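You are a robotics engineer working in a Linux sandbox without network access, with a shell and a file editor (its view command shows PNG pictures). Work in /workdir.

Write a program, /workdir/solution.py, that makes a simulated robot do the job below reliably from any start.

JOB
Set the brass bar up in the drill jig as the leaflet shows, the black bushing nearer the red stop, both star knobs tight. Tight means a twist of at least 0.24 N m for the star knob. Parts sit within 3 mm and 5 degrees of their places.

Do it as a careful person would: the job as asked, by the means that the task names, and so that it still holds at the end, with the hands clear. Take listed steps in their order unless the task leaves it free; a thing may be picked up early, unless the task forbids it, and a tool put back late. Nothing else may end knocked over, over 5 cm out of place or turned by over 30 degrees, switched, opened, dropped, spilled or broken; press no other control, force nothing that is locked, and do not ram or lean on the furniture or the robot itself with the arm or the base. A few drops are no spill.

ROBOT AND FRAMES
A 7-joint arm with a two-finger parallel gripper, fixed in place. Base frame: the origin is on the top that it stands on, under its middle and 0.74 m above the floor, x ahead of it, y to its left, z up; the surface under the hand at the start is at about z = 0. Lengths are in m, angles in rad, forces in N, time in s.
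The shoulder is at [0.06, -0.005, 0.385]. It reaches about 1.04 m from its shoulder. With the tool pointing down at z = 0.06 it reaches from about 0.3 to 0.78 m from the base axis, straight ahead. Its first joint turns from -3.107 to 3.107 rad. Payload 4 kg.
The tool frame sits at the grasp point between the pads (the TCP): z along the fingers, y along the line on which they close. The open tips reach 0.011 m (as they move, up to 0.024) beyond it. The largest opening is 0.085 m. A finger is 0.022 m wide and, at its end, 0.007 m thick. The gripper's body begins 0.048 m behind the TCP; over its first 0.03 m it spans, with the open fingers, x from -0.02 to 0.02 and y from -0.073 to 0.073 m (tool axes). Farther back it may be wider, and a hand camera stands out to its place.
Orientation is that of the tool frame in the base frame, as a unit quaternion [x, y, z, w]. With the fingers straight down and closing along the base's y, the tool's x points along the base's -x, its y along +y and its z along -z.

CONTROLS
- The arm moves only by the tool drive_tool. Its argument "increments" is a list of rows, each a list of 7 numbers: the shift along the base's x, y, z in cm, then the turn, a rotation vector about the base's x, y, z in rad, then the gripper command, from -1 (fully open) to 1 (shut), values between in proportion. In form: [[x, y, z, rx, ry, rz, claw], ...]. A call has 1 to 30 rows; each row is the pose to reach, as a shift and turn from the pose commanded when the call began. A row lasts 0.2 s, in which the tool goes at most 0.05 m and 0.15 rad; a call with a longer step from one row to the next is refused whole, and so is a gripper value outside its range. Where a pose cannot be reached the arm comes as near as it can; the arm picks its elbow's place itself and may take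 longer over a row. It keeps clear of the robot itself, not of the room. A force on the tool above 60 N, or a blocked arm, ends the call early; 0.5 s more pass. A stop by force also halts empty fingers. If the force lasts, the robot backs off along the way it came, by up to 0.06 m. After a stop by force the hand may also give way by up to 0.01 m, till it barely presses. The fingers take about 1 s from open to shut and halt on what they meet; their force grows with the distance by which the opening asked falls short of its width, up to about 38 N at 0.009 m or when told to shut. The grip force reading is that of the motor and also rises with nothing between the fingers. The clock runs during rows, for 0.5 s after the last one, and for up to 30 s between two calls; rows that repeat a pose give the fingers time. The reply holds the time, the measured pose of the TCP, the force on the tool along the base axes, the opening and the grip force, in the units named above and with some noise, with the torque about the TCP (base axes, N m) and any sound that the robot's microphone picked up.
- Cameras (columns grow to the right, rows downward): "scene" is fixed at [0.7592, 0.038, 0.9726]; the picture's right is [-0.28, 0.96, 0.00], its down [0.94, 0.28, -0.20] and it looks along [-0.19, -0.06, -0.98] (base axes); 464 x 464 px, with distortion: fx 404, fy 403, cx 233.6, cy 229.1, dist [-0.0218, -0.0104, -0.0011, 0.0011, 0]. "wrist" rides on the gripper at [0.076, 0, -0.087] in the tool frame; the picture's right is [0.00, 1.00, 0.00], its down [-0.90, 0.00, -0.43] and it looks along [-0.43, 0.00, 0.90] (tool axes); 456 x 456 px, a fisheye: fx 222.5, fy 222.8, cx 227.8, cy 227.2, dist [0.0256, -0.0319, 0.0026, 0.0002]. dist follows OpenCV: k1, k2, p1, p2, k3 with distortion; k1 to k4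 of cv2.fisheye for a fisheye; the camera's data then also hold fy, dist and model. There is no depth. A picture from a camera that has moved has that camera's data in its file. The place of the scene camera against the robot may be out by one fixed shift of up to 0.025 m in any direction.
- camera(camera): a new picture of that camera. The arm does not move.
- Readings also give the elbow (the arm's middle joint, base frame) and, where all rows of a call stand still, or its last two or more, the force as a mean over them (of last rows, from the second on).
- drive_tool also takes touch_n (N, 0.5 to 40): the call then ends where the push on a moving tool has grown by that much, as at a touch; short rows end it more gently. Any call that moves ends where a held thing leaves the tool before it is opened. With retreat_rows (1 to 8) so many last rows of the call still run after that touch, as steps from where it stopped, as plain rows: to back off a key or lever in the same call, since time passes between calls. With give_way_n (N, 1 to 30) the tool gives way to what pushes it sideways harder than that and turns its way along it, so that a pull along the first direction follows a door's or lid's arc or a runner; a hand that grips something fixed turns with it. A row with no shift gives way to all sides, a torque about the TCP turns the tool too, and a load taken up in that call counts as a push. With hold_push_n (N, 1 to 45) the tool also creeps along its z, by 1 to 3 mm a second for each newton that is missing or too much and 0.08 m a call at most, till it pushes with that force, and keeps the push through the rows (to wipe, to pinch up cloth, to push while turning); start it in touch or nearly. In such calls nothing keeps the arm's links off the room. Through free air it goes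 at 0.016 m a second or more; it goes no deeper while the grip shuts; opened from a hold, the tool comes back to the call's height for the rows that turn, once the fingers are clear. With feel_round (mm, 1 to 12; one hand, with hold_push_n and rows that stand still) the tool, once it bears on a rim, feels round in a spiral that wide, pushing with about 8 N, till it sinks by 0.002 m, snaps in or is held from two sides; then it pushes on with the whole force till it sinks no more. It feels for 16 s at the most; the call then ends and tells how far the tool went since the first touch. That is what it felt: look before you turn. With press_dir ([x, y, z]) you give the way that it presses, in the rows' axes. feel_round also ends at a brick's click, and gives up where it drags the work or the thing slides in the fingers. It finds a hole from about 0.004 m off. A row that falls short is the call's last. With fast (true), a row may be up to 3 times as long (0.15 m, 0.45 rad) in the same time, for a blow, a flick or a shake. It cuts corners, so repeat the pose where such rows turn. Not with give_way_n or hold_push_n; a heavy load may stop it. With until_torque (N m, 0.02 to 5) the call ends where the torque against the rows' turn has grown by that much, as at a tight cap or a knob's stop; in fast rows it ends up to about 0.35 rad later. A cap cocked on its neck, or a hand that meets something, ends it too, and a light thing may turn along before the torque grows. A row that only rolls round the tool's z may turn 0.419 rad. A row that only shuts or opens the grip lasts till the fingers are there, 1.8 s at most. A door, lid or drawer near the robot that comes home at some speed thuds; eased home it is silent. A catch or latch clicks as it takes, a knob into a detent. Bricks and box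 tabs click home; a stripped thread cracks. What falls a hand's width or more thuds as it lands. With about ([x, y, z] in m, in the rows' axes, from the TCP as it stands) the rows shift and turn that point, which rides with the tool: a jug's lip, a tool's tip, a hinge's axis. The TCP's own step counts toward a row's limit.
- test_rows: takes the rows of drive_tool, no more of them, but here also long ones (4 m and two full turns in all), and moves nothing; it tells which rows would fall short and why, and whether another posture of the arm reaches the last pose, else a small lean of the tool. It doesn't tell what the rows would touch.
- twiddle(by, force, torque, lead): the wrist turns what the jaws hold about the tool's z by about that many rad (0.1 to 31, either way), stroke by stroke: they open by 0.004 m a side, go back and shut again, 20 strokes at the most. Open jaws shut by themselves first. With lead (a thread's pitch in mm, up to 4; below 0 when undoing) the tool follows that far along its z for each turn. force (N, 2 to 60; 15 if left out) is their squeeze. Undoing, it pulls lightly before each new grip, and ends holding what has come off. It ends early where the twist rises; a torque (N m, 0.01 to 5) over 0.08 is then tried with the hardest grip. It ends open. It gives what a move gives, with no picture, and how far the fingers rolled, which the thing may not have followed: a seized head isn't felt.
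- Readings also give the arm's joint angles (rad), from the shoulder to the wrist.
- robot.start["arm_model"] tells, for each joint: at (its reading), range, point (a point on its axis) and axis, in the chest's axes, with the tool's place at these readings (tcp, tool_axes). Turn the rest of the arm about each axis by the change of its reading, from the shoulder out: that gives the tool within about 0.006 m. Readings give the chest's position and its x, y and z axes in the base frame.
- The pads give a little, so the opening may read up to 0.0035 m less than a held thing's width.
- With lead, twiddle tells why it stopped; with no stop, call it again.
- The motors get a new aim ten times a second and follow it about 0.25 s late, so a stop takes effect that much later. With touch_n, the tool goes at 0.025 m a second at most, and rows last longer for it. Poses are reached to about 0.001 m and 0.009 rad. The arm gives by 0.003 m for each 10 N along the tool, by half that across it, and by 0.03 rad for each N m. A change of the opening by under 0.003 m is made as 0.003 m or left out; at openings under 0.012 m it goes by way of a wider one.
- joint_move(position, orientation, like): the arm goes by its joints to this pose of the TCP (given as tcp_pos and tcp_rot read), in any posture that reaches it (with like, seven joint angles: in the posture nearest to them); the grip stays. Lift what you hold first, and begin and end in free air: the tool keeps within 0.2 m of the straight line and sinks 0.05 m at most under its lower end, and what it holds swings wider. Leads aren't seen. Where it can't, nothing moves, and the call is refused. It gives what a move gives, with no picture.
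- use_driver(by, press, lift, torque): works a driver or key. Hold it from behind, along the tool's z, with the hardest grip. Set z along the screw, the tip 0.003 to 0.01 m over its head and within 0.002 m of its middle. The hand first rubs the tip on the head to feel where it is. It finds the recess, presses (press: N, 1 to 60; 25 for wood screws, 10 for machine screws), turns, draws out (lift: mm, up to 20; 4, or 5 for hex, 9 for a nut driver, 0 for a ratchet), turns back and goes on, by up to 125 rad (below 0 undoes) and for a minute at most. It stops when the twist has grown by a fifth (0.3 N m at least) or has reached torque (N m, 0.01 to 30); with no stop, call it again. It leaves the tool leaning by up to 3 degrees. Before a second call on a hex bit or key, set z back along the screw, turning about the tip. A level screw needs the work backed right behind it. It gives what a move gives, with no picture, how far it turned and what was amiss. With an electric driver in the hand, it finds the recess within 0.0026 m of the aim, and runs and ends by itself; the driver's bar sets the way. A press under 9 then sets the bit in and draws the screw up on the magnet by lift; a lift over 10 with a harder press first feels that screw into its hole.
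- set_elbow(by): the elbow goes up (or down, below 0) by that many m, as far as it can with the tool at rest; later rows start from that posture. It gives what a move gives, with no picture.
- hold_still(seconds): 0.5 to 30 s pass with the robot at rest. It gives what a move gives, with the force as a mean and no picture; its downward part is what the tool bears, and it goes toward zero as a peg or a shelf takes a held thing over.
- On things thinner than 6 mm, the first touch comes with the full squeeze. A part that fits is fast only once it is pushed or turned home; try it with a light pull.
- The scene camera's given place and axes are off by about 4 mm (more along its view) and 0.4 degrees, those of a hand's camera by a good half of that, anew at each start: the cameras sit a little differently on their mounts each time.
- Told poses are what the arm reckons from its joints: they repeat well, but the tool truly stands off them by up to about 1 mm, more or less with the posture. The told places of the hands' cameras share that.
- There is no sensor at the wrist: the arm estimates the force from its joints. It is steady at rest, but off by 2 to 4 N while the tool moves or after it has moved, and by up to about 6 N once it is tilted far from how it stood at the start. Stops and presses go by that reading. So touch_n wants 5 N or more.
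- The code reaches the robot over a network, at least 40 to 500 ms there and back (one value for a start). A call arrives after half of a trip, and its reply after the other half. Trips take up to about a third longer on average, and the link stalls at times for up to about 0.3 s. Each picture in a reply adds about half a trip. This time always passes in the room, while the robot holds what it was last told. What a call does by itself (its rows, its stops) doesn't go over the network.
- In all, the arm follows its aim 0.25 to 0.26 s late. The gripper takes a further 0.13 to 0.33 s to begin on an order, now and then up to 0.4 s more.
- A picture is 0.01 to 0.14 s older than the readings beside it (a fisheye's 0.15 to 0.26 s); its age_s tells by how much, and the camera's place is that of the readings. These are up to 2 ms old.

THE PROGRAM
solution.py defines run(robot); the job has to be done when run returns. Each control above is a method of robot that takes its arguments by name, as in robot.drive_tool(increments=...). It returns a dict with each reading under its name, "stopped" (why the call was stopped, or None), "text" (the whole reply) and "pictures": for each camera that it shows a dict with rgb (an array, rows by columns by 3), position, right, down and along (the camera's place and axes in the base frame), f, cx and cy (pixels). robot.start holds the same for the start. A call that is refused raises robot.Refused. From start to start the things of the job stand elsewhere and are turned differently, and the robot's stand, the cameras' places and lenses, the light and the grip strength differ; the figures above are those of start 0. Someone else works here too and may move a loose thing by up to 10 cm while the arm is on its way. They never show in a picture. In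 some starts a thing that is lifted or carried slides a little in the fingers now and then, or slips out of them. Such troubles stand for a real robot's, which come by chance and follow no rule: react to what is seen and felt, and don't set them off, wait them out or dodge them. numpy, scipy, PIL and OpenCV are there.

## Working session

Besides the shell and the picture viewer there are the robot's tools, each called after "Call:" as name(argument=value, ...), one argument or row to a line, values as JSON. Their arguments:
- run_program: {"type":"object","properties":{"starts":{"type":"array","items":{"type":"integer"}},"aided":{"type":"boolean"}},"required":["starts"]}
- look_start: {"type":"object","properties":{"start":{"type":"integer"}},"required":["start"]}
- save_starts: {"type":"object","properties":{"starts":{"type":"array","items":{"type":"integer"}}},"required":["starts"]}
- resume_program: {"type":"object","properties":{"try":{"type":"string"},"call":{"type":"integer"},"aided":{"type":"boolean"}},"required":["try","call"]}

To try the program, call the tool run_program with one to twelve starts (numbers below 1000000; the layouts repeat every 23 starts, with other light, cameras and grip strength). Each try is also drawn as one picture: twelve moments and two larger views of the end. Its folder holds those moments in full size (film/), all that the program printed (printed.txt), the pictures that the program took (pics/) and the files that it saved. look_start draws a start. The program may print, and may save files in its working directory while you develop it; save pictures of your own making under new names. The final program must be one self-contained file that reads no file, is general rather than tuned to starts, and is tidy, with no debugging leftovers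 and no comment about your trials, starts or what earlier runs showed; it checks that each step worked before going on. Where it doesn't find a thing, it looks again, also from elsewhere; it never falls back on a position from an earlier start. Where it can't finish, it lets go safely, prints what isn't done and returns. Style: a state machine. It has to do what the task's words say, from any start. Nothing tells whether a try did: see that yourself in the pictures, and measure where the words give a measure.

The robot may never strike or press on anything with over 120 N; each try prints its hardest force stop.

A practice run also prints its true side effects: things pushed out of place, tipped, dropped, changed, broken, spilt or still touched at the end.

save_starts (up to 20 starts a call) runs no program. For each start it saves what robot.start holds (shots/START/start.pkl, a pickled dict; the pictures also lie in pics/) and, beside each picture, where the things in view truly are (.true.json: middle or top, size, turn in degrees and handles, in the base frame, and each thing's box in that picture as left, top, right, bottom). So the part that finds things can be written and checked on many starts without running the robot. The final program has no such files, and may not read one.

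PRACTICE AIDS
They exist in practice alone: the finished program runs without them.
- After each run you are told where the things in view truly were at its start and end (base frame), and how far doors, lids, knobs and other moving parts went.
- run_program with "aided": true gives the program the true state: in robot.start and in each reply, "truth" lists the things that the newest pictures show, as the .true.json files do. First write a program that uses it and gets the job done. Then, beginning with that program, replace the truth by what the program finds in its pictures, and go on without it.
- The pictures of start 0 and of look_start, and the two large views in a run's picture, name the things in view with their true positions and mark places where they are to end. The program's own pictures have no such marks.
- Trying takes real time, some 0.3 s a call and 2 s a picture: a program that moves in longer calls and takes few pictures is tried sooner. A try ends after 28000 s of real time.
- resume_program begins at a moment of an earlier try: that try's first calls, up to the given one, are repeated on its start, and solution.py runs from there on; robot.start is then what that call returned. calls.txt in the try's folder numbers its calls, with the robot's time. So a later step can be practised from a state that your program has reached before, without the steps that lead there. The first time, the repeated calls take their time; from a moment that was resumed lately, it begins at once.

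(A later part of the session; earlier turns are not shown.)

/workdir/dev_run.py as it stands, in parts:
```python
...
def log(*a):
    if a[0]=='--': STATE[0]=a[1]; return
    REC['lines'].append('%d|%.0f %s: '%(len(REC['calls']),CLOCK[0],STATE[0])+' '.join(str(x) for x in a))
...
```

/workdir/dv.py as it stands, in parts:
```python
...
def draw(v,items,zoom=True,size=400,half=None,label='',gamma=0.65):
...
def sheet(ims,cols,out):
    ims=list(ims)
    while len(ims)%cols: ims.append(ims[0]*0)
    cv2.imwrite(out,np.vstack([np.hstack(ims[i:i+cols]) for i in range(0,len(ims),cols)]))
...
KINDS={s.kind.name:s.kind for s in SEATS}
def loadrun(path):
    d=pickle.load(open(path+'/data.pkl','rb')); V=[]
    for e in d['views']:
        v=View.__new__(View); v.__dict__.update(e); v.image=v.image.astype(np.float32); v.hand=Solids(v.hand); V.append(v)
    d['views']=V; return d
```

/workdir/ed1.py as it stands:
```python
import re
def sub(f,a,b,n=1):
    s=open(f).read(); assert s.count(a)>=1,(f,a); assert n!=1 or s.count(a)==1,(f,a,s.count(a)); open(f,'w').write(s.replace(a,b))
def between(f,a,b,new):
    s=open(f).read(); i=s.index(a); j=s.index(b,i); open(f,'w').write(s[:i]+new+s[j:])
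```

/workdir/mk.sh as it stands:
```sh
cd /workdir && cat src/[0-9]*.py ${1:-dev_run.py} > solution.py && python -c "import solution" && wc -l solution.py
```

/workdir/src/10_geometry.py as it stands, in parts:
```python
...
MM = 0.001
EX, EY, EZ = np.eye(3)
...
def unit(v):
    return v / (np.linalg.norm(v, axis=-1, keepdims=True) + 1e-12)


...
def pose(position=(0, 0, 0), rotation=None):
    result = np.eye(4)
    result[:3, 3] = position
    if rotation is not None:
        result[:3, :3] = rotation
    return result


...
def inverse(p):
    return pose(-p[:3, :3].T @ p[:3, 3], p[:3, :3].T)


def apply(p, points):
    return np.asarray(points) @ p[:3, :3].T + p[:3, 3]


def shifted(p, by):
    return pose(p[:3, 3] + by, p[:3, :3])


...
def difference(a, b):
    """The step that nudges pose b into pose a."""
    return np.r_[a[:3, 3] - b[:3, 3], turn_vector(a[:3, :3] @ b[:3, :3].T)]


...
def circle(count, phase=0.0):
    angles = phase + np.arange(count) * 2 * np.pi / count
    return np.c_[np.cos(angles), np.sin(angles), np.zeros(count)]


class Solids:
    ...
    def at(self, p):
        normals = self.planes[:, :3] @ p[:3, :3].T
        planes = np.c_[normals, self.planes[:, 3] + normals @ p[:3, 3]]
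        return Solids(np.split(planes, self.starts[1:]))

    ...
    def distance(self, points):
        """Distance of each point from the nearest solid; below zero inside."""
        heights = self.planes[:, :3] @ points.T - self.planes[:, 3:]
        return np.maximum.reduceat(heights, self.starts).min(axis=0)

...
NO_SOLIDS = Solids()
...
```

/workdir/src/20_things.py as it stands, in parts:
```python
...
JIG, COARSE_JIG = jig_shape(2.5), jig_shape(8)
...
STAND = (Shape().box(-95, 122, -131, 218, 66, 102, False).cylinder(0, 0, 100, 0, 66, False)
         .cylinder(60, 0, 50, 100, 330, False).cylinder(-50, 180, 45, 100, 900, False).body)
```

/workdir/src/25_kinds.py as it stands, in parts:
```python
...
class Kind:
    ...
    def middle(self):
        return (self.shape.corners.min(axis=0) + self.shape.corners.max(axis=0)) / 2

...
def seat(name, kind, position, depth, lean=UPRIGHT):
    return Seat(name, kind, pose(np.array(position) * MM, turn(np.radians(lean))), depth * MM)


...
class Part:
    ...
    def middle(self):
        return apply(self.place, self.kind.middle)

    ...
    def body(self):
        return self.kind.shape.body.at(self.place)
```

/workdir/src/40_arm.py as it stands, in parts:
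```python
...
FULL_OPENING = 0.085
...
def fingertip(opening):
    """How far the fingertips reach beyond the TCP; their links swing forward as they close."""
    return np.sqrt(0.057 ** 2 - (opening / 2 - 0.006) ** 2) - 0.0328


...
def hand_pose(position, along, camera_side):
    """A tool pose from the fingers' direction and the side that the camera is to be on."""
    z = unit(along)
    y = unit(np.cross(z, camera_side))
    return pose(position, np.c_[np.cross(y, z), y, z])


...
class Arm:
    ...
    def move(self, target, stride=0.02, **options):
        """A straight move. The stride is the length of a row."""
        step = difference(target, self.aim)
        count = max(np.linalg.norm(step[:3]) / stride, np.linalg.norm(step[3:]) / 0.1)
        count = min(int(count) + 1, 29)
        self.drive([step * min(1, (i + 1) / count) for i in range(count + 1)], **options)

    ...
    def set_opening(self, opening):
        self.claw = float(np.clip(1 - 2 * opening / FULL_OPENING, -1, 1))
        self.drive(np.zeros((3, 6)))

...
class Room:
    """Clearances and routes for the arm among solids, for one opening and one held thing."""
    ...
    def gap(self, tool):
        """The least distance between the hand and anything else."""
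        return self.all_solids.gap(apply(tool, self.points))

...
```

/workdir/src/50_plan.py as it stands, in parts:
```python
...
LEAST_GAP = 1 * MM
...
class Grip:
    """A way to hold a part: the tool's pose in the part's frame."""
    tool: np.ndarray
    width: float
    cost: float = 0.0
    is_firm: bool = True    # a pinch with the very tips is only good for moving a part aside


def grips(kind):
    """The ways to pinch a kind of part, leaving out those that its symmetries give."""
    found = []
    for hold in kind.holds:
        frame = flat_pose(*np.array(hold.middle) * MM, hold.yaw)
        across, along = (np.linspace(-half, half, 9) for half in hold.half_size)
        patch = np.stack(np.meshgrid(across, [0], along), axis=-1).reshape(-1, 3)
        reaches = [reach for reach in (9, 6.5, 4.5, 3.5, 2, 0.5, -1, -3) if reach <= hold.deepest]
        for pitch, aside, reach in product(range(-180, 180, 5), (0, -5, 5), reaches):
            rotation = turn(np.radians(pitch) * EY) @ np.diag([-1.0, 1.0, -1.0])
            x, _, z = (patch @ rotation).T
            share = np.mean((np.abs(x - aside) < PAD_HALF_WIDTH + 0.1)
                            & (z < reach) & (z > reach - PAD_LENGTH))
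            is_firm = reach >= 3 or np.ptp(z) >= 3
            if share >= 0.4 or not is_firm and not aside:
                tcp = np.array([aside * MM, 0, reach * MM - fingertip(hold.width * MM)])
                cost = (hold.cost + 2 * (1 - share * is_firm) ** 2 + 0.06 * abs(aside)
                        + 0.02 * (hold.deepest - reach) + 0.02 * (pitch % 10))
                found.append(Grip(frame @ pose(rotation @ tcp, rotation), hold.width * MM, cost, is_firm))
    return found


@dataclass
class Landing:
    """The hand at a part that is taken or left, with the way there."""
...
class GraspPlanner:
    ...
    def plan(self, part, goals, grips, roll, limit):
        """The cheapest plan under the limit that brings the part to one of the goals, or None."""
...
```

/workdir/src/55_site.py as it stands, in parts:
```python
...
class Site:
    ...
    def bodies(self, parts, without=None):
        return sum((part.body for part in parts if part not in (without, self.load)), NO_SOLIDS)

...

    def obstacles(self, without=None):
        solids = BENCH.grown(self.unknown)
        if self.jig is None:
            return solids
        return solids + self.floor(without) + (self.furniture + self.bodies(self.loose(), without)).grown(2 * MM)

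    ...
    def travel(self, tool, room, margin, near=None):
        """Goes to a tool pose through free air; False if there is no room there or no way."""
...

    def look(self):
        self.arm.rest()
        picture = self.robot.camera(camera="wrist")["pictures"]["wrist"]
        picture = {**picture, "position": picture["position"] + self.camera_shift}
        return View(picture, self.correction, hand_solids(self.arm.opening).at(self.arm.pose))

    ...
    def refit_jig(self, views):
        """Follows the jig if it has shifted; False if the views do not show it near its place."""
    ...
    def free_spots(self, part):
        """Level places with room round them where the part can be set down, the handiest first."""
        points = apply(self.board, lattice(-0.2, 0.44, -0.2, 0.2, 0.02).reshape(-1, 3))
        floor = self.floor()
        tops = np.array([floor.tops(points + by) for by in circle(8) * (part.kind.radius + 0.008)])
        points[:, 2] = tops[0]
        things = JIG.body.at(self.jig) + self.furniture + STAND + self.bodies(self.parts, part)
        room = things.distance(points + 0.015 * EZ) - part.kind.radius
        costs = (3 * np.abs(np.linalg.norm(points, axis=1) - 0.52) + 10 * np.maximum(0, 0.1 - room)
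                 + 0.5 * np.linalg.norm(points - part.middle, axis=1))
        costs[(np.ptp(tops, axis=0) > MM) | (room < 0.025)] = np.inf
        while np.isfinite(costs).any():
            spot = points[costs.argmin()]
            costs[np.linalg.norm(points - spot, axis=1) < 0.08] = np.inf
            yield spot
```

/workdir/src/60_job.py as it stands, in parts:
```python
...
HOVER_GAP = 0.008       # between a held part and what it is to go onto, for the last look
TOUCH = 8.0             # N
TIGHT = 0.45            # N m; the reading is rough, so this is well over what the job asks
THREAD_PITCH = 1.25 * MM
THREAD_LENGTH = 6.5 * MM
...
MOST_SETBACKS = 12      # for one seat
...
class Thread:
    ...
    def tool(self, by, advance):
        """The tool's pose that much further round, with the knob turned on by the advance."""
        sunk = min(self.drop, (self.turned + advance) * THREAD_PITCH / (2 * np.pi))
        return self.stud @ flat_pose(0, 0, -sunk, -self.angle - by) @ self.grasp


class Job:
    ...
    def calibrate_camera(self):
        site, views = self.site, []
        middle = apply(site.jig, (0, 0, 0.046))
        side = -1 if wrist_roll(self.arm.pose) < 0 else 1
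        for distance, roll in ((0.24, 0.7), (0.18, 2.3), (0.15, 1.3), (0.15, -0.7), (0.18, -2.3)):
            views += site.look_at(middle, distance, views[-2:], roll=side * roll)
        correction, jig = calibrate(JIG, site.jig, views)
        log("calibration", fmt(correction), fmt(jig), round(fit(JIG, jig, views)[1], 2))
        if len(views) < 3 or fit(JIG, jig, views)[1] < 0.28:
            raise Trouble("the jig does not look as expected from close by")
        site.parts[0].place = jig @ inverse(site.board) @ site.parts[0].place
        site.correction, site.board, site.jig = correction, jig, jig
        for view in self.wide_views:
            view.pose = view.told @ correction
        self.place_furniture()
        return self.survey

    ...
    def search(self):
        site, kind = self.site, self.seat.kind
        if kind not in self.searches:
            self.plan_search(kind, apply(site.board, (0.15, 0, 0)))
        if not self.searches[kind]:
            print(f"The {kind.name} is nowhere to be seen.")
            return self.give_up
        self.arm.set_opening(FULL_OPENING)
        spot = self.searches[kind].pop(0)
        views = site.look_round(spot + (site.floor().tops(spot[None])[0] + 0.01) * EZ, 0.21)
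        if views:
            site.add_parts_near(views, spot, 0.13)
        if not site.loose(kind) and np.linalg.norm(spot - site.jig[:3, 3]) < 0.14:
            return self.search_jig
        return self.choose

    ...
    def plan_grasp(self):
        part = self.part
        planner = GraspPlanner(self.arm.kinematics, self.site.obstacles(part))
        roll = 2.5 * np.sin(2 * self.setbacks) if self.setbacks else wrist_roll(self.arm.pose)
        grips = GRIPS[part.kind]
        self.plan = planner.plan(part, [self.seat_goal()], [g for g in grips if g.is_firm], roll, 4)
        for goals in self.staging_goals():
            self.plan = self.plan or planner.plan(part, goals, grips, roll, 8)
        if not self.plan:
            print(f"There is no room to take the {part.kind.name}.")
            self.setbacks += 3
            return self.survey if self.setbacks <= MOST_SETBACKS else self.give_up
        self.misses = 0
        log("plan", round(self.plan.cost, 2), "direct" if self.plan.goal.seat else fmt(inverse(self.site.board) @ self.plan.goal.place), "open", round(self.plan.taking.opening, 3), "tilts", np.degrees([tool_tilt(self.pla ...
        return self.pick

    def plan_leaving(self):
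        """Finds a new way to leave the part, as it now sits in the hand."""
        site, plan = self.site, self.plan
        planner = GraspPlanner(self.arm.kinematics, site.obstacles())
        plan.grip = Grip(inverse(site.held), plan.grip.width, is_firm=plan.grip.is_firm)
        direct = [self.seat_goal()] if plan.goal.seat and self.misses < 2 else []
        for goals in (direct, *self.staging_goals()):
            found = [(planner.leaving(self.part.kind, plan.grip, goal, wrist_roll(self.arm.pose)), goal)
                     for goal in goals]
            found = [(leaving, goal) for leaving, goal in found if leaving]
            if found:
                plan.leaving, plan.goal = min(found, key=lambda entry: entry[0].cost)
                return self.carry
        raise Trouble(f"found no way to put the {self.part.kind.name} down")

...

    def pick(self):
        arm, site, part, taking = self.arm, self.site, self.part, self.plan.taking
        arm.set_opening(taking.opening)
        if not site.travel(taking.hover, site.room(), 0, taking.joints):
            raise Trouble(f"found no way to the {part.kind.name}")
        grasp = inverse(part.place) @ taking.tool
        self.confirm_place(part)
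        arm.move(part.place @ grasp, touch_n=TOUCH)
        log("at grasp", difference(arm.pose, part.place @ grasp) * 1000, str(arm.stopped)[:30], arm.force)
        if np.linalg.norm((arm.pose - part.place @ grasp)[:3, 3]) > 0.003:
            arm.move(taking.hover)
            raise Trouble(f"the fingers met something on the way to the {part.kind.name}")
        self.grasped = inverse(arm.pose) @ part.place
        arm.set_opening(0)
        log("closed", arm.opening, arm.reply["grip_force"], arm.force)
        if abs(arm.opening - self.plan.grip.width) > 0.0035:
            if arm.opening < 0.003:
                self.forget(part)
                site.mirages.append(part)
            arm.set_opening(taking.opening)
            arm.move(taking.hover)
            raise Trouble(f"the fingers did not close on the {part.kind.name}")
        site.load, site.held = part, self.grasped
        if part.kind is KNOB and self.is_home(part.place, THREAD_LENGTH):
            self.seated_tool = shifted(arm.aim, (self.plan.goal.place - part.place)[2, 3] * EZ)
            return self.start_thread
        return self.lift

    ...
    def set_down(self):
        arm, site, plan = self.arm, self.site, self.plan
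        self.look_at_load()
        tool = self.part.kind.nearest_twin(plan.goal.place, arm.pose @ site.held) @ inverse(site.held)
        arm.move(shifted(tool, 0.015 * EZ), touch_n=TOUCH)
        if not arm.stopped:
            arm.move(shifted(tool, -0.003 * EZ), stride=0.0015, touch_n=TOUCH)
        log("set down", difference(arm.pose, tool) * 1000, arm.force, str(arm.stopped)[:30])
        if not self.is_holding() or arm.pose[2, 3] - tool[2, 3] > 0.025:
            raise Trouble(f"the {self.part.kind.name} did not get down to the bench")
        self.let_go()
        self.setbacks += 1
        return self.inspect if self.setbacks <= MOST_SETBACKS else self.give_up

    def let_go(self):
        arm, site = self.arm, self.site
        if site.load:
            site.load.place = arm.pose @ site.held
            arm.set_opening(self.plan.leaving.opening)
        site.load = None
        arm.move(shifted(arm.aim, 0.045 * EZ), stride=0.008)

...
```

```bash
cd /workdir; grep -B6 -A7 "TROUBLE" runs/017_start14/log.txt | grep -v -E "found \[\]|home\?" | cut -c1-170
```

```text
113|286 plan_grasp: plan 0.13 direct open 0.062 tilts [10.2 10. ] grip [ 3.3  0.  31.6] [  -0. -170.   -0.]
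117|296 pick: hover [-0.3  0.3  0.  -0.   0.   1.8] 0.28
118|299 pick: at grasp [ 0.5 -0.1  0.1  0.5  2.  -2.9] None [-1.6  1.2  1.9]
119|302 pick: closed 0.0439 40.2 [-1.5  1.2  2. ]
120|304 lift: lift 0.0439 [-0.7  0.5 -1.9] None
122|307 carry: TROUBLE a move was stopped: the held thing left the tool; the commanded pose is now the measured one
130|322 search: found [('vee b', 0.46, 0.41, 'T[-0.2  0.2 -0.3]/90')]
137|335 inspect: inspect vee block [-167.7  -72.4   17.9] [ 1.8 89.9 -1.9] 0.46 0.42 T[-0.1  0.1 -0.3]/90
137|335 plan_grasp: plan 1.49 [-120.  -200.     0.4] [ -0.1   0.1 135. ] open 0.062 tilts [40. 50.] grip [-14.6   0.   29.6] [  0. 130.   0.]
143|354 pick: hover [-0.2 -0.   0.  -0.   0.1 -4.8] 0.36
144|357 pick: at grasp [-0.3 -0.1 -0.   2.   0.3  3.6] None [-2.5  0.2  2.7]
145|359 pick: closed 0.0439 40.2 [-2.6  0.2  2.7]
146|361 lift: lift 0.0439 [-1.5  1.4 -2.4] None
152|375 carry: TROUBLE a move was stopped: the held thing left the tool; the commanded pose is now the measured one
160|390 search: found [('vee b', 0.42, 0.37, 'T[-0.3  0.3 -0.1]/0'), ('vee b', 0.25, 0.19, 'T[-110.7 -141.    -2.8]/0'), ('vee b', 0.33, 0.21, 'T[   7.9 -137.6   -0. ]/0'
167|408 inspect: inspect vee block [-114.2 -214.2    0.4] [ -0.1   0.1 137. ] 0.42 0.38 T[-0.4 -0.  -0.1]/0
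167|408 plan_grasp: plan 0.1 direct open 0.062 tilts [0.  0.1] grip [ 0.   0.  31.9] [  0. 180.   0.]
172|428 pick: hover [-0.2  0.6 -0.  -0.  -0.   3.7] 0.35
173|431 pick: at grasp [-0.4  0.5  0.1  0.   0.   0.9] None [-2.9  0.5  0.8]
--
369|832 plan_grasp: plan 0.02 direct open 0.05 tilts [0.5 0.1] grip [ 0.   0.  38.8] [ 127.3 -127.3   -0. ]
373|844 pick: hover [-0.2  0.1  0.  -0.   0.  -0.8] 0.36
374|848 pick: at grasp [-0.1  0.2 -0.2 -4.1  1.  -2. ] None [ 0.  -0.5  3.4]
375|850 pick: closed 0.0323 41.2 [ 0.1 -0.8  3.4]
376|852 lift: lift 0.0323 [-0.9 -1.7  0.5] None
378|857 carry: TROUBLE a move was stopped: the held thing left the tool; the commanded pose is now the measured one
386|870 inspect: inspect star knob [ 272.3 -135.5   -0.3] [ 0.7  0.9 38.7] 0.4 0.39 T[ 0.2  0.7 -1.3]/0
386|870 plan_grasp: plan 0.02 direct open 0.05 tilts [1.2 0.1] grip [ 0.   0.  38.8] [  0. 180.   0.]
391|884 pick: hover [-0.3  0.8 -0.  -0.  -0.  -1.1] 0.28
392|888 pick: at grasp [-0.4  0.3 -0.1 -2.6  1.   0.9] None [-0.3  0.   1.6]
393|890 pick: closed 0.0323 41.1 [-0.3  0.   1.8]
```

```bash
cd /workdir; grep -B4 -A5 "TROUBLE" runs/017_start16/log.txt | grep -v -E "found \[\]" | cut -c1-170; grep -B5 -A5 "TROUBLE" runs/017_start21/log.txt | grep -v -E "found \[\]|home\?" | cut -c1-170
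```

```text
143|336 insert: down [ 0.1 -0.2 -2.4 -1.1  2.6 -0. ] [2.7 1.1 3. ] None 0.0101
147|342 release: jig [-0.  -0.  -0.  -0.  -0.1 -3. ] 0.49
147|342 release: seated 0.24 T[-2.   0.6 -2.4]/0
147|342 release: home? 2.8 1.2 0.0
147|342 release: TROUBLE the stop pin is not seen in its seat
156|357 inspect: standing pin 0.18 0.06 T[-1.6 -0.2 -2.4]/0
156|357 inspect: home? 2.6 1.2 0.0
156|357 plan_grasp: plan 0.57 direct open 0.028 tilts [10.3 10. ] grip [ 8.   0.  67.5] [  -0. -170.   -0.]
161|374 pick: hover [ 0.5  0.2  0.   0.  -0.  -0. ] 0.2
--
306|650 pick: hover [ 0.6  0.8 -0.  -0.   0.  -0.3] 0.29
307|653 pick: at grasp [-0.2  0.2  0.4  1.4 -2.7  0.1] None [1.1 1.7 0.3]
308|655 pick: closed 0.0194 20.8 [0.7 1.6 0.5]
309|657 lift: lift 0.0194 [0.7 0.  0.2] None
310|658 lift: TROUBLE a move was stopped: stopped in row 3: the held thing left the tool; the commanded pose is now the measured one
318|670 search: found [('gold ', 0.23, 0.21, 'T[-1.4 -0.   2.7]/32')]
325|685 inspect: inspect gold drill bushing [325.8 -87.8  -0.2] [ -5.6  -8.8 -44.7] 0.26 0.26 T[-0.9 -0.3 -1. ]/32
325|685 inspect: home? 328.0 10.1 0.0
325|685 plan_grasp: plan 0.45 direct open 0.038 tilts [10.2  0. ] grip [ 0.   0.  35.6] [  0. 180.   0.]
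330|701 pick: hover [-1.3 -0.7 -0.   0.  -0.   0.7] 0.13
330|701 pick: TROUBLE the gold drill bushing is not seen where it was
337|714 inspect: inspect gold drill bushing [327.1 -89.1  -0.1] [ -7.3 -21.1 -51.1] 0.25 0.26 T[-1.3 -0.7 -1.5]/32
337|714 inspect: home? 327.6 21.6 0.0
337|714 plan_grasp: plan 0.59 direct open 0.038 tilts [21.6  0. ] grip [ 0.   0.  36.6] [  0. 180.   0.]
343|727 pick: hover [ 0.5  0.2  0.  -0.  -0.  -0.2] 0.25
344|730 pick: at grasp [-0.   0.   0.3 -2.6  0.9  3.4] None [0.5 1.4 0.1]
345|732 pick: closed 0.0202 20.8 [0.7 1.2 0.1]
346|734 lift: lift 0.0202 [-0.7  0.2  1.6] None
348|738 carry: TROUBLE a move was stopped: the held thing left the tool; the commanded pose is now the measured one
356|750 search: found [('gold ', 0.34, 0.28, 'T[-1.2  0.  -0.6]/0')]
363|765 inspect: inspect gold drill bushing [197.  -69.6   5. ] [  0.    0.  -44.8] 0.33 0.38 T[-0.9  0.2 -0.6]/0
363|765 inspect: home? 203.9 0.1 0.0
363|765 plan_grasp: plan 0.41 direct open 0.038 tilts [0. 0.] grip [ 0.   0.  35.6] [  0. 180.   0.]
--
522|1126 pick: at grasp [ 0.4 -0.2  0.2  2.9 -0.4  2.7] None [1.  0.3 1.4]
523|1128 pick: closed 0.0324 20.6 [0.9 0.3 1.4]
523|1128 pick: home? 265.9 2.9 0.0
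524|1130 lift: lift 0.0324 [ 1.8  0.1 -0.2] None
525|1132 lift: TROUBLE a move was stopped: stopped in row 3: the held thing left the tool; the commanded pose is now the measured one
533|1144 search: found [('star ', 0.37, 0.34, 'T[-0.1 -0.3 -2. ]/0'), ('vee b', 0.27, 0.19, 'T[134.6  24.4 -24.2]/0')]
540|1159 inspect: inspect star knob [252.   22.8   4.3] [  0.1   0.  -41.4] 0.36 0.34 T[-0.2 -0.6 -2.1]/0
540|1159 plan_grasp: plan 0.01 direct open 0.05 tilts [0.1 0.1] grip [ 0.   0.  38.8] [ 127.3 -127.3   -0. ]
545|1181 pick: hover [ 0.  -0.2 -0.  -0.  -0.  -1.9] 0.33
179|336 plan_grasp: plan 0.21 direct open 0.076 tilts [0.3 0.1] grip [ 0.   0.  19.9] [ 127.3 -127.3   -0. ]
183|347 pick: hover [-0.4  0.3 -0.   0.1  0.1 -2.1] 0.64
184|350 pick: at grasp [-0.1 -0.1 -0.4  0.4 -1.9 -0.1] None [ 0.1  0.8 -0.9]
185|352 pick: closed 0.0 15.7 [-0.9  0.5  3.5]
187|356 pick: TROUBLE the fingers did not close on the bushing plate
194|364 search: found [('bushi', 0.77, 0.9, 'T[-0.8  0.2  0.2]/0')]
201|382 inspect: inspect bushing plate [276.1  55.5   7. ] [ 0.1 -0.1 -5.7] 0.73 0.86 T[-0.8  0.3  0.3]/0
201|382 plan_grasp: plan 0.17 direct open 0.076 tilts [0.1 0.1] grip [ 0.   0.  19.9] [ 127.3 -127.3   -0. ]
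```

```bash
cd /workdir; export OMP_NUM_THREADS=1 OPENBLAS_NUM_THREADS=1; sed -n '/== stop pin/,/== brass/p' runs/017_start16/log.txt | head -14| cut -c1-150; grep furniture runs/017_start11/log.txt;  sed -n '/== brass/,$p' runs/017_start11/log.txt | head -24 | cut -c1-180
cat > h1.py <<'E'
from dv import *
ims=[]
d=loadrun(sys.argv[1]); lo,hi=int(sys.argv[2]),int(sys.argv[3])
for v in d['views']:
    if lo<=v.call<=hi:
        items=[(KINDS[n].shape,p,NO_SOLIDS) for n,p,s in v.parts if s is None and n!=v.load]
        if v.load: items.append((KINDS[v.load].shape,v.tool@v.held,NO_SOLIDS))
        ims.append(draw(v,items if len(sys.argv)<5 else [],zoom=False,size=456,label='%s %d'%(v.state,v.call)))
sheet(ims[:6],3,'o.png')
E
python h1.py runs/017_start11 150 180
```

```text
112|274 choose: == stop pin
121|289 inspect: standing pin 0.23 0.1 T[-0.2  0.1 -0.1]/0
121|289 inspect: found []
121|289 inspect: home? 338.7 0.0 0.0
121|289 plan_grasp: plan 0.24 direct open 0.028 tilts [0. 0.] grip [ 0.   0.  65.7] [  0. 180.   0.]
127|299 pick: hover [-1.1 -0.5  0.  -0.  -0.  -0. ] 0.19
128|302 pick: at grasp [ 0.3 -0.   0.2 -0.2  2.4 -1.5] None [-1.   0.2  1.4]
129|304 pick: closed 0.0101 20.7 [-1.   0.2  1.5]
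130|306 lift: lift 0.0101 [ 1.   2.2 -1.9] None
135|314 align: held [-0.  -0.  -0.   0.2  0.3 -0. ] 0.19 0.0101 T[-1.3  1.7  0.6]/0
135|314 align: jig [ 0.4  0.2 -0.  -0.  -0.1 -0.3] 0.5
135|314 align: step [  0.2  -0.4 -21.6   2.5   2.5   0. ]
138|318 align: held [-0.   0.1 -0.  -0.4  0.6  0. ] 0.12 0.0101 T[-0.8  1.1  0.6]/0
138|318 align: jig [-0.4 -0.2  0.   0.  -0.1  2.9] 0.5
12|16 find_furniture: furniture [101.5 309.6  -0.8] [-0.  -0.  -1.2] 0.62
12|16 find_furniture: furniture [637.1  66.4   2.4] [ 0.  -0.   0.2] 0.6
31|59 calibrate_camera: furniture [100.8 310.5   0.7] [-0.  -0.  -1.4] 0.68
31|59 calibrate_camera: furniture [636.5  65.5   1.9] [ 0. -0.  0.] 0.6
143|274 choose: == brass bar
151|291 inspect: inspect brass bar [ 93.7 204.4  10.4] [ 0.9 89.9 -0.9] 0.52 0.59 T[-0.   0.2 -0.2]/180
151|291 inspect: found []
151|291 inspect: home? 258.7 1.2 0.0
151|291 plan_grasp: plan 3.68 [-120.  -260.     9.8] [-69.3  69.2  69.2] open 0.026 tilts [30.  0.] grip [60.   0.  27.1] [ -0. -90.  -0.]
155|306 pick: hover [ 0.  -0.2 -0.  -0.   0.  -2.4] 0.38
156|308 pick: at grasp [ 0.1  0.5  0.3  2.9 -1.   5.8] None [-1.1 -1.6 -3.2]
157|310 pick: closed 0.0 10.8 [-0.1 -2.8  2.5]
159|314 pick: TROUBLE the fingers did not close on the brass bar
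166|326 search: found [('brass', 0.61, 0.69, 'T[-0.7 -0.  -0.2]/180')]
173|335 inspect: inspect brass bar [ 94.2 206.1  10.4] [ 0.9 89.9 -0.9] 0.61 0.71 T[-0.9 -0.2 -0.2]/180
173|335 inspect: found []
173|335 inspect: home? 260.4 1.1 0.0
191|366 survey: found [('bushi', 0.63, 0.74, 'T[-0.5  0.2  0.2]/0'), ('brass', 0.65, 0.69, 'T[-1.2  0.  -0.2]/180'), ('star ', 0.44, 0.42, 'T[-0.3 -0.1 -1.3]/0'), ('star ', 0.43, 0
198|402 inspect: inspect brass bar [ 94.2 206.2  10.4] [ 0.9 89.9 -0.9] 0.59 0.67 T[-1.  -0.2 -0.2]/180
198|402 inspect: found []
198|402 inspect: home? 260.4 1.1 0.0
216|434 survey: found [('bushi', 0.61, 0.71, 'T[-0.2  0.3 -0.7]/0'), ('brass', 0.63, 0.66, 'T[-1.2 -0.3 -0.2]/180'), ('star ', 0.35, 0.32, 'T[ 0.3  0.6 -0.9]/0'), ('star ', 0.38, 0
223|483 inspect: inspect brass bar [ 94.7 206.2  10.4] [ 1.  89.9 -0.9] 0.47 0.53 T[-0.6  0.1 -0.2]/180
223|483 inspect: found []
223|483 inspect: home? 260.6 1.2 0.0
241|516 survey: found [('bushi', 0.66, 0.77, 'T[-0.3 -0.  -0.8]/0'), ('brass', 0.72, 0.68, 'T[-1.1 -0.3 -0.2]/180'), ('star ', 0.47, 0.44, 'T[-0.3 -0.5 -1.9]/0'), ('star ', 0.39, 0
248|551 inspect: inspect brass bar [ 94.4 206.2  10.4] [ 0.9 89.9 -0.9] 0.59 0.63 T[-0.8  0.  -0.2]/180
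248|551 inspect: found []
```

View /workdir/o.png

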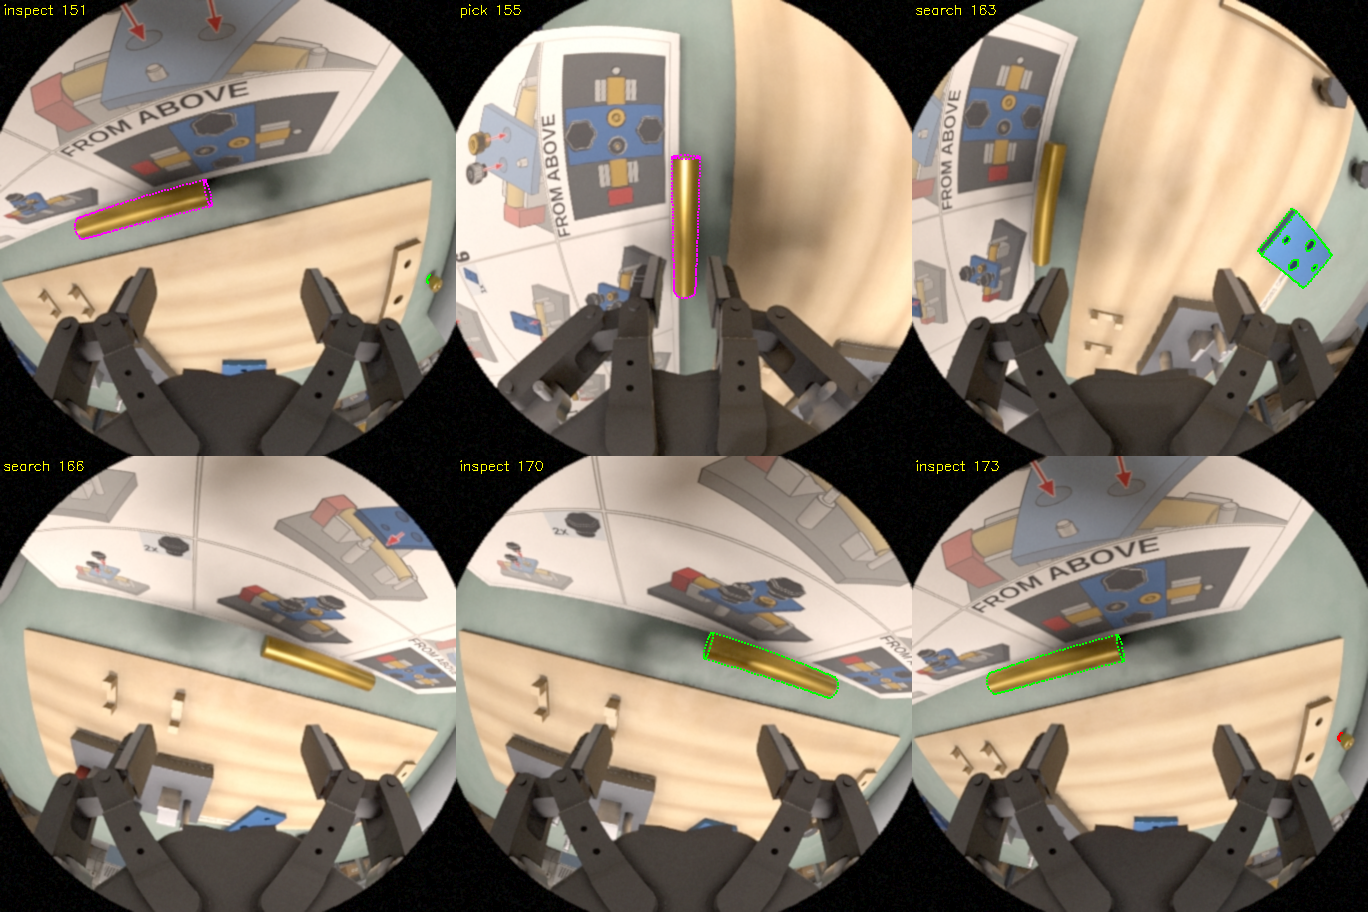

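```bash
cd /workdir; export OMP_NUM_THREADS=1 OPENBLAS_NUM_THREADS=1; cat > ed2.py <<'E'
from ed1 import *
J='src/60_job.py'; P='src/50_plan.py'; S='src/55_site.py'
sub(P,"    is_firm: bool = True    # a pinch with the very tips is only good for moving a part aside\n","")
between(P,"            is_firm = reach >= 3","    return found\n\n\n@dataclass\nclass Landing","""            past = reach + min(np.ptp(z) / 2, 6)        # by which the pads pass the touched line
            if share >= 0.4 and past >= 2:
                tcp = np.array([aside * MM, 0, reach * MM - fingertip(hold.width * MM)])
                cost = (hold.cost + 2 * (1 - share) ** 2 + 0.06 * abs(aside) + 0.6 * max(0, 3.5 - past)
                        + 0.02 * (hold.deepest - reach) + 0.02 * (pitch % 10))
                found.append(Grip(frame @ pose(rotation @ tcp, rotation), hold.width * MM, cost))
""")
sub(J,"Grip(inverse(site.held), plan.grip.width, is_firm=plan.grip.is_firm)","Grip(inverse(site.held), plan.grip.width)")
sub(J,"[g for g in grips if g.is_firm], roll, 4)","grips, roll, 4)")
sub(J,"""            print(f"There is no room to take the {part.kind.name}.")
            self.setbacks += 3
            return self.survey if self.setbacks <= MOST_SETBACKS else self.give_up
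""","""            print(f"There is no room to take the {part.kind.name}.")
            self.setbacks += 2
            return self.drag if self.setbacks <= MOST_SETBACKS else self.give_up
""")
sub(J,"""    def pick(self):
""",'''    def drag(self):
        """Presses the shut fingers on a part that is hemmed in, and draws it into the open."""
        arm, site, part = self.arm, self.site, self.part
        arm.set_opening(0)
        room, things = Room(arm.kinematics, site.obstacles(part), 0), site.things(part)
        skin = apply(part.place, part.kind.skin)
        top = np.array((*part.middle[:2], skin[:, 2].max() + fingertip(0)))
        ways = sorted(DRAG * circle(24), key=lambda way: -things.gap(skin + way))
        for way, side in product(ways[:5], (1, -1)):
            tool = hand_pose(top - 2 * MM * unit(way), -EZ, side * way)
            if (min(room.gap(tool), room.gap(shifted(tool, way))) > LEAST_GAP
                    and site.travel(shifted(tool, 0.025 * EZ), site.room(), 0)):
                arm.move(shifted(tool, -0.003 * EZ), stride=0.0015, touch_n=TOUCH)
                log("drag", way * 1000, difference(arm.pose, tool) * 1000, arm.force, str(arm.stopped)[:30])
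                if arm.stopped:
                    arm.move(shifted(arm.aim, -1.5 * MM * EZ))
                arm.move(shifted(arm.aim, way), stride=0.003, touch_n=20)
                log("dragged", difference(arm.pose, tool) * 1000, arm.force, str(arm.stopped)[:30])
                arm.move(shifted(arm.aim, 0.04 * EZ), stride=0.004)
                part.place = shifted(part.place, way / 2)
                return self.inspect
        return self.survey

    def pick(self):
''')
sub(J,"TOUCH = 8.0             # N\n","TOUCH = 8.0             # N\nDRAG = 0.024            # a round part rolls half as far as the fingers go on top of it\n")
sub(J,"self.arm.set_opening(FULL_OPENING)","site.open_hand()",0)
sub(J,"""        self.let_go()
        view = site.look()
        site.refit_jig([view])
""","""        self.let_go()
        view = site.look()
        site.refit_jig([view])
        part.place[2, 3] = max(part.place[2, 3], (site.jig @ self.seat.place)[2, 3])
""")
sub(J,"""        site, views = self.site, []
        for x, y in ((-0.17""","""        site, views = self.site, []
        site.open_hand()
        for x, y in ((-0.17""")
sub(S,"""    def obstacles(self, without=None):""",'''    def things(self, without):
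        """All that rises above the board."""
        return JIG.body.at(self.jig) + self.furniture + STAND + self.bodies(self.parts, without)

    def obstacles(self, without=None):''')
sub(S,"""        things = JIG.body.at(self.jig) + self.furniture + STAND + self.bodies(self.parts, part)
        room = things.distance(""","""        room = self.things(part).distance(""")
sub(S,"""    def look(self):
""",'''    def open_hand(self):
        """Opens the fingers fully, higher up if there is no room for that here."""
        arm = self.arm
        if arm.claw > -1:
            if Room(arm.kinematics, self.obstacles(), FULL_OPENING).gap(arm.pose) < 0.005:
                arm.move(shifted(arm.aim, 0.05 * EZ), touch_n=25)
            arm.set_opening(FULL_OPENING)

    def look(self):
''')
E
python ed2.py; sh mk.sh; grep -n "" runs/017_start11/calls.txt | sed -n '143,148p' | cut -c1-150
```

```text
2051 solution.py
143:143 274.1 s camera
144:144 276.3 s drive_tool
145:145 278.6 s joint_move
146:146 279.7 s hold_still
147:147 279.8 s camera
148:148 281.3 s joint_move
```

Call:
run_program(
  starts=[11,20,22,7,8,9],
  aided=true,
)

```text
start 11: the program ran to its end; ended at 1169 s after 534 calls; force stops 0; side effects: none; picture: runs/018_start11/film.png
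truly, at the start (base frame, m): vee block middle [0.303, -0.138, 0.021], turned 66.0 degrees; vee block middle [0.222, -0.087, 0.019], turned -80.0 degrees; stop pin middle [0.626, 0.329, 0.034], turned 45.0 degrees; brass bar middle [0.37, 0.243, 0.01], turned 44.0 degrees; bushing plate middle [0.579, 0.067, 0.011], turned 28.0 degrees; black drill bushing middle [0.751, 0.097, 0.011], turned 71.0 degrees; gold drill bushing middle [0.723, 0.338, 0.011], turned -149.0 degrees; star knob middle [0.668, 0.223, 0.019], turned -168.0 degrees; star knob middle [0.701, 0.119, 0.013], turned 150.0 degrees; drill jig leaflet middle [0.257, 0.281, 0.133], turned 44.0 degrees; mower starter handle middle [0.159, 0.486, 0.029], slid to -0.0 (shut 0.0, open 0.45); mower bail middle [-0.047, 0.486, 0.245], turned to -0.0 degrees (shut 0.0, open 36.0); jig kit board middle [0.467, 0.113, 0.011], turned 45.0 degrees
truly, at the end (base frame, m): vee block middle [0.437, 0.023, 0.041], turned 45.0 degrees; vee block middle [0.373, -0.041, 0.041], turned 45.0 degrees; stop pin middle [0.452, 0.038, 0.04], turned -30.0 degrees; brass bar middle [0.405, -0.009, 0.054], turned -135.0 degrees; bushing plate middle [0.405, -0.009, 0.07], turned -135.0 degrees; black drill bushing middle [0.394, -0.02, 0.076], turned 41.0 degrees; gold drill bushing middle [0.415, 0.002, 0.076], turned 31.0 degrees; star knob middle [0.432, -0.036, 0.088], turned 141.0 degrees; star knob middle [0.378, 0.018, 0.088], turned 83.0 degrees; jig base middle [0.405, -0.009, 0.045], turned 45.0 degrees; jig kit board middle [0.467, 0.113, 0.011], turned 45.0 degrees; drill jig leaflet middle [0.257, 0.281, 0.133], turned 44.0 degrees
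truly, parts that move: mower starter handle slides from 0 (shut) to 450 (open) mm: -0 at the start, -0 to -0 on the way, -0 at the end; mower bail turns from 0 (shut) to 36 (open) degrees: -0 at the start, -0 to -0 on the way, -0 at the end
There is no room to take the brass bar.
534|1169 finish: END [] cpu 111

start 20: the program ran to its end; ended at 1484 s after 689 calls; force stops 0; side effects: none; picture: runs/018_start20/film.png
truly, at the start (base frame, m): vee block middle [0.214, 0.203, 0.015], turned -114.0 degrees; vee block middle [0.149, 0.086, 0.018], turned 139.0 degrees; stop pin middle [0.647, -0.237, 0.034], turned -45.0 degrees; brass bar middle [0.508, -0.049, 0.016], turned 113.0 degrees; bushing plate middle [0.313, -0.327, 0.005], turned 36.0 degrees; black drill bushing middle [0.532, -0.206, 0.017], turned 95.0 degrees; gold drill bushing middle [0.516, -0.257, 0.017], turned -10.0 degrees; star knob middle [0.626, -0.34, 0.013], turned 122.0 degrees; star knob middle [0.52, -0.404, 0.013], turned 145.0 degrees; drill jig leaflet middle [0.561, 0.179, 0.133], turned -38.0 degrees; jig kit board middle [0.431, -0.078, 0.011], turned -45.0 degrees; jig base middle [0.309, -0.016, 0.045], turned -45.0 degrees
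truly, at the end (base frame, m): vee block middle [0.277, 0.015, 0.041], turned 135.0 degrees; vee block middle [0.34, -0.048, 0.041], turned 135.0 degrees; stop pin middle [0.356, -0.064, 0.04], turned 44.0 degrees; brass bar middle [0.308, -0.016, 0.054], turned 135.0 degrees; bushing plate middle [0.308, -0.017, 0.07], turned 135.0 degrees; black drill bushing middle [0.298, -0.006, 0.076], turned 5.0 degrees; gold drill bushing middle [0.319, -0.027, 0.076], turned -69.0 degrees; star knob middle [0.282, -0.043, 0.088], turned -135.0 degrees; star knob middle [0.336, 0.011, 0.088], turned 166.0 degrees; jig base middle [0.309, -0.016, 0.045], turned -45.0 degrees; jig kit board middle [0.431, -0.078, 0.011], turned -45.0 degrees; drill jig leaflet middle [0.561, 0.179, 0.133], turned -38.0 degrees
truly, parts that move: mower starter handle slides from 0 (shut) to 450 (open) mm: -0 at the start, -0 to -0 on the way, -0 at the end
carry: a move was stopped: the held thing left the tool; the commanded pose is now the measured one
inspect: the brass bar is not as it seemed
lift: a move was stopped: stopped in row 3: the held thing left the tool; the commanded pose is now the measured one
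lift: a move was stopped: stopped in row 5: the held thing left the tool; the commanded pose is now the measured one
carry: a move was stopped: the held thing left the tool; the commanded pose is now the measured one
685|1484 finish: END [] cpu 179

start 22: the program ran to its end; ended at 1979 s after 788 calls; force stops 0; side effects: none; picture: runs/018_start22/film.png
truly, at the start (base frame, m): vee block middle [0.26, -0.127, 0.018], turned 50.0 degrees; vee block middle [0.167, -0.099, 0.015], turned 25.0 degrees; stop pin middle [0.626, 0.329, 0.034], turned 45.0 degrees; brass bar middle [0.307, 0.125, 0.016], turned -62.0 degrees; bushing plate middle [0.559, 0.032, 0.011], turned -129.0 degrees; black drill bushing middle [0.806, 0.149, 0.011], turned -168.0 degrees; gold drill bushing middle [0.612, 0.159, 0.017], turned -177.0 degrees; star knob middle [0.664, 0.087, 0.016], turned 38.0 degrees; star knob middle [0.738, 0.146, 0.013], turned 173.0 degrees; jig base middle [0.405, -0.009, 0.045], turned 45.0 degrees; jig kit board middle [0.467, 0.113, 0.011], turned 45.0 degrees
truly, at the end (base frame, m): vee block middle [0.437, 0.022, 0.041], turned -135.0 degrees; vee block middle [0.374, -0.041, 0.041], turned 45.0 degrees; stop pin middle [0.452, 0.038, 0.04], turned -30.0 degrees; brass bar middle [0.406, -0.009, 0.054], turned 45.0 degrees; bushing plate middle [0.406, -0.009, 0.07], turned 45.0 degrees; black drill bushing middle [0.395, -0.02, 0.076], turned 146.0 degrees; gold drill bushing middle [0.416, 0.001, 0.076], turned -101.0 degrees; star knob middle [0.664, 0.087, 0.016], turned 38.0 degrees; star knob middle [0.378, 0.018, 0.088], turned 77.0 degrees
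truly, parts that move: mower starter handle slides from 0 (shut) to 450 (open) mm: -0 at the start, -0 to -0 on the way, -0 at the end
The star knob is nowhere to be seen.
Not done: the second star knob is not in place.
788|1979 give_up: END ['second star knob'] cpu 702

start 7: the program ran to its end; ended at 1094 s after 547 calls; force stops 0; side effects: none; picture: runs/018_start7/film.png
truly, at the start (base frame, m): vee block middle [0.022, -0.243, 0.015], turned -147.0 degrees; vee block middle [0.101, -0.288, 0.021], turned 121.0 degrees; stop pin middle [0.625, -0.26, 0.034], turned 0.0 degrees; brass bar middle [0.27, -0.149, 0.01], turned 7.0 degrees; bushing plate middle [0.377, -0.357, 0.011], turned 20.0 degrees; black drill bushing middle [0.483, -0.379, 0.017], turned -125.0 degrees; gold drill bushing middle [0.661, -0.488, 0.011], turned -32.0 degrees; star knob middle [0.567, -0.346, 0.019], turned -101.0 degrees; star knob middle [0.54, -0.514, 0.013], turned -36.0 degrees; jig base middle [0.23, -0.343, 0.045], turned 0.0 degrees; jig kit board middle [0.36, -0.3, 0.011], turned 0.0 degrees
truly, at the end (base frame, m): vee block middle [0.274, -0.344, 0.041], turned 180.0 degrees; vee block middle [0.184, -0.343, 0.041], turned 180.0 degrees; stop pin middle [0.296, -0.344, 0.04], turned -165.0 degrees; brass bar middle [0.229, -0.343, 0.054], turned 0.0 degrees; bushing plate middle [0.229, -0.343, 0.07], turned 0.0 degrees; black drill bushing middle [0.214, -0.343, 0.076], turned -170.0 degrees; gold drill bushing middle [0.244, -0.343, 0.076], turned 163.0 degrees; star knob middle [0.229, -0.381, 0.088], turned -86.0 degrees; star knob middle [0.229, -0.305, 0.088], turned -120.0 degrees; jig base middle [0.229, -0.343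, 0.045], turned 0.0 degrees; jig kit board middle [0.359, -0.3, 0.011], turned 0.0 degrees; drill jig leaflet middle [0.425, -0.01, 0.133], turned 1.0 degrees
truly, parts that move: mower starter handle slides from 0 (shut) to 450 (open) mm: -0 at the start, -0 to -0 on the way, -0 at the end
find_furniture: the arm refuses a move: it found no way there; nothing moved
find_furniture: the arm refuses a move: it found no way there; nothing moved
539|1094 finish: END [] cpu 97

start 8: the program ran to its end; ended at 964 s after 363 calls; force stops 0; side effects: none; picture: runs/018_start8/film.png
truly, at the start (base frame, m): vee block middle [0.294, -0.086, 0.021], turned 94.0 degrees; vee block middle [0.223, -0.166, 0.015], turned 109.0 degrees; stop pin middle [0.661, 0.294, 0.034], turned 45.0 degrees; brass bar middle [0.428, 0.168, 0.016], turned -14.0 degrees; bushing plate middle [0.628, 0.013, 0.01], turned -141.0 degrees; black drill bushing middle [0.738, 0.176, 0.017], turned -152.0 degrees; gold drill bushing middle [0.733, 0.028, 0.011], turned -57.0 degrees; star knob middle [0.646, 0.168, 0.019], turned -12.0 degrees; star knob middle [0.745, 0.305, 0.013], turned -116.0 degrees; jig base middle [0.441, -0.044, 0.045], turned 45.0 degrees; jig kit board middle [0.502, 0.078, 0.011], turned 45.0 degrees
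truly, at the end (base frame, m): vee block middle [0.472, -0.013, 0.041], turned 45.0 degrees; vee block middle [0.409, -0.076, 0.041], turned 45.0 degrees; stop pin middle [0.486, 0.005, 0.042], turned -65.0 degrees; brass bar middle [0.429, 0.168, 0.016], turned -14.0 degrees; bushing plate middle [0.628, 0.013, 0.01], turned -141.0 degrees; black drill bushing middle [0.738, 0.176, 0.017], turned -152.0 degrees; gold drill bushing middle [0.733, 0.028, 0.011], turned -57.0 degrees; star knob middle [0.646, 0.168, 0.019], turned -12.0 degrees; star knob middle [0.745, 0.305, 0.013], turned -116.0 degrees; jig base middle [0.441, -0.044, 0.045], turned 45.0 degrees; jig kit board middle [0.502, 0.078, 0.011], turned 45.0 degrees; drill jig leaflet middle [0.313, 0.305, 0.133], turned 46.0 degrees
carry: a move was stopped: the held thing left the tool; the commanded pose is now the measured one
pick: the stop pin is not seen where it was
pick: the fingers did not close on the stop pin
insert: the stop pin does not go into its seat
There is no room to take the stop pin.
There is no room to take the stop pin.
pick: the stop pin is not seen where it was
There is no room to take the stop pin.
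There is no room to take the stop pin.
Not done: the stop pin is not in place.
Not done: the brass bar is not in place.
Not done: the bushing plate is not in place.
Not done: the black bushing is not in place.
Not done: the gold bushing is not in place.
Not done: the first star knob is not in place.
Not done: the second star knob is not in place.
363|964 give_up: END ['stop pin', 'brass bar', 'bushing plate', 'black bushing', 'gold bushing', 'first star knob', 'second star knob'] cpu 272

start 9: the program ran to its end; ended at 1144 s after 577 calls; force stops 0; side effects: none; picture: runs/018_start9/film.png
truly, at the start (base frame, m): vee block middle [0.22, -0.175, 0.015], turned -75.0 degrees; vee block middle [0.366, -0.205, 0.021], turned -123.0 degrees; stop pin middle [0.661, 0.293, 0.034], turned 45.0 degrees; brass bar middle [0.305, 0.06, 0.016], turned 172.0 degrees; bushing plate middle [0.593, 0.071, 0.011], turned 175.0 degrees; black drill bushing middle [0.738, 0.311, 0.011], turned 114.0 degrees; gold drill bushing middle [0.73, 0.26, 0.017], turned 65.0 degrees; star knob middle [0.84, 0.188, 0.013], turned -17.0 degrees; star knob middle [0.658, 0.227, 0.019], turned 122.0 degrees; jig base middle [0.441, -0.045, 0.045], turned 45.0 degrees; jig kit board middle [0.502, 0.078, 0.011], turned 45.0 degrees
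truly, at the end (base frame, m): vee block middle [0.472, -0.013, 0.041], turned -135.0 degrees; vee block middle [0.409, -0.076, 0.041], turned 45.0 degrees; stop pin middle [0.488, 0.003, 0.04], turned -24.0 degrees; brass bar middle [0.44, -0.045, 0.054], turned 45.0 degrees; bushing plate middle [0.441, -0.044, 0.07], turned 45.0 degrees; black drill bushing middle [0.43, -0.055, 0.076], turned 27.0 degrees; gold drill bushing middle [0.451, -0.033, 0.076], turned 80.0 degrees; star knob middle [0.467, -0.071, 0.088], turned 139.0 degrees; star knob middle [0.414, -0.017, 0.088], turned 7.0 degrees; jig base middle [0.44, -0.044, 0.045], turned 45.0 degrees; jig kit board middle [0.502, 0.078, 0.011], turned 45.0 degrees; drill jig leaflet middle [0.265, 0.29, 0.133], turned 44.0 degrees
truly, parts that move: mower starter handle slides from 0 (shut) to 450 (open) mm: -0 at the start, -0 to -0 on the way, -0 at the end; mower bail turns from 0 (shut) to 36 (open) degrees: -0 at the start, -0 to -0 on the way, -0 at the end
lift: a move was stopped: stopped in row 3: the held thing left the tool; the commanded pose is now the measured one
carry: a move was stopped: the held thing left the tool; the commanded pose is now the measured one
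577|1144 finish: END [] cpu 141
```

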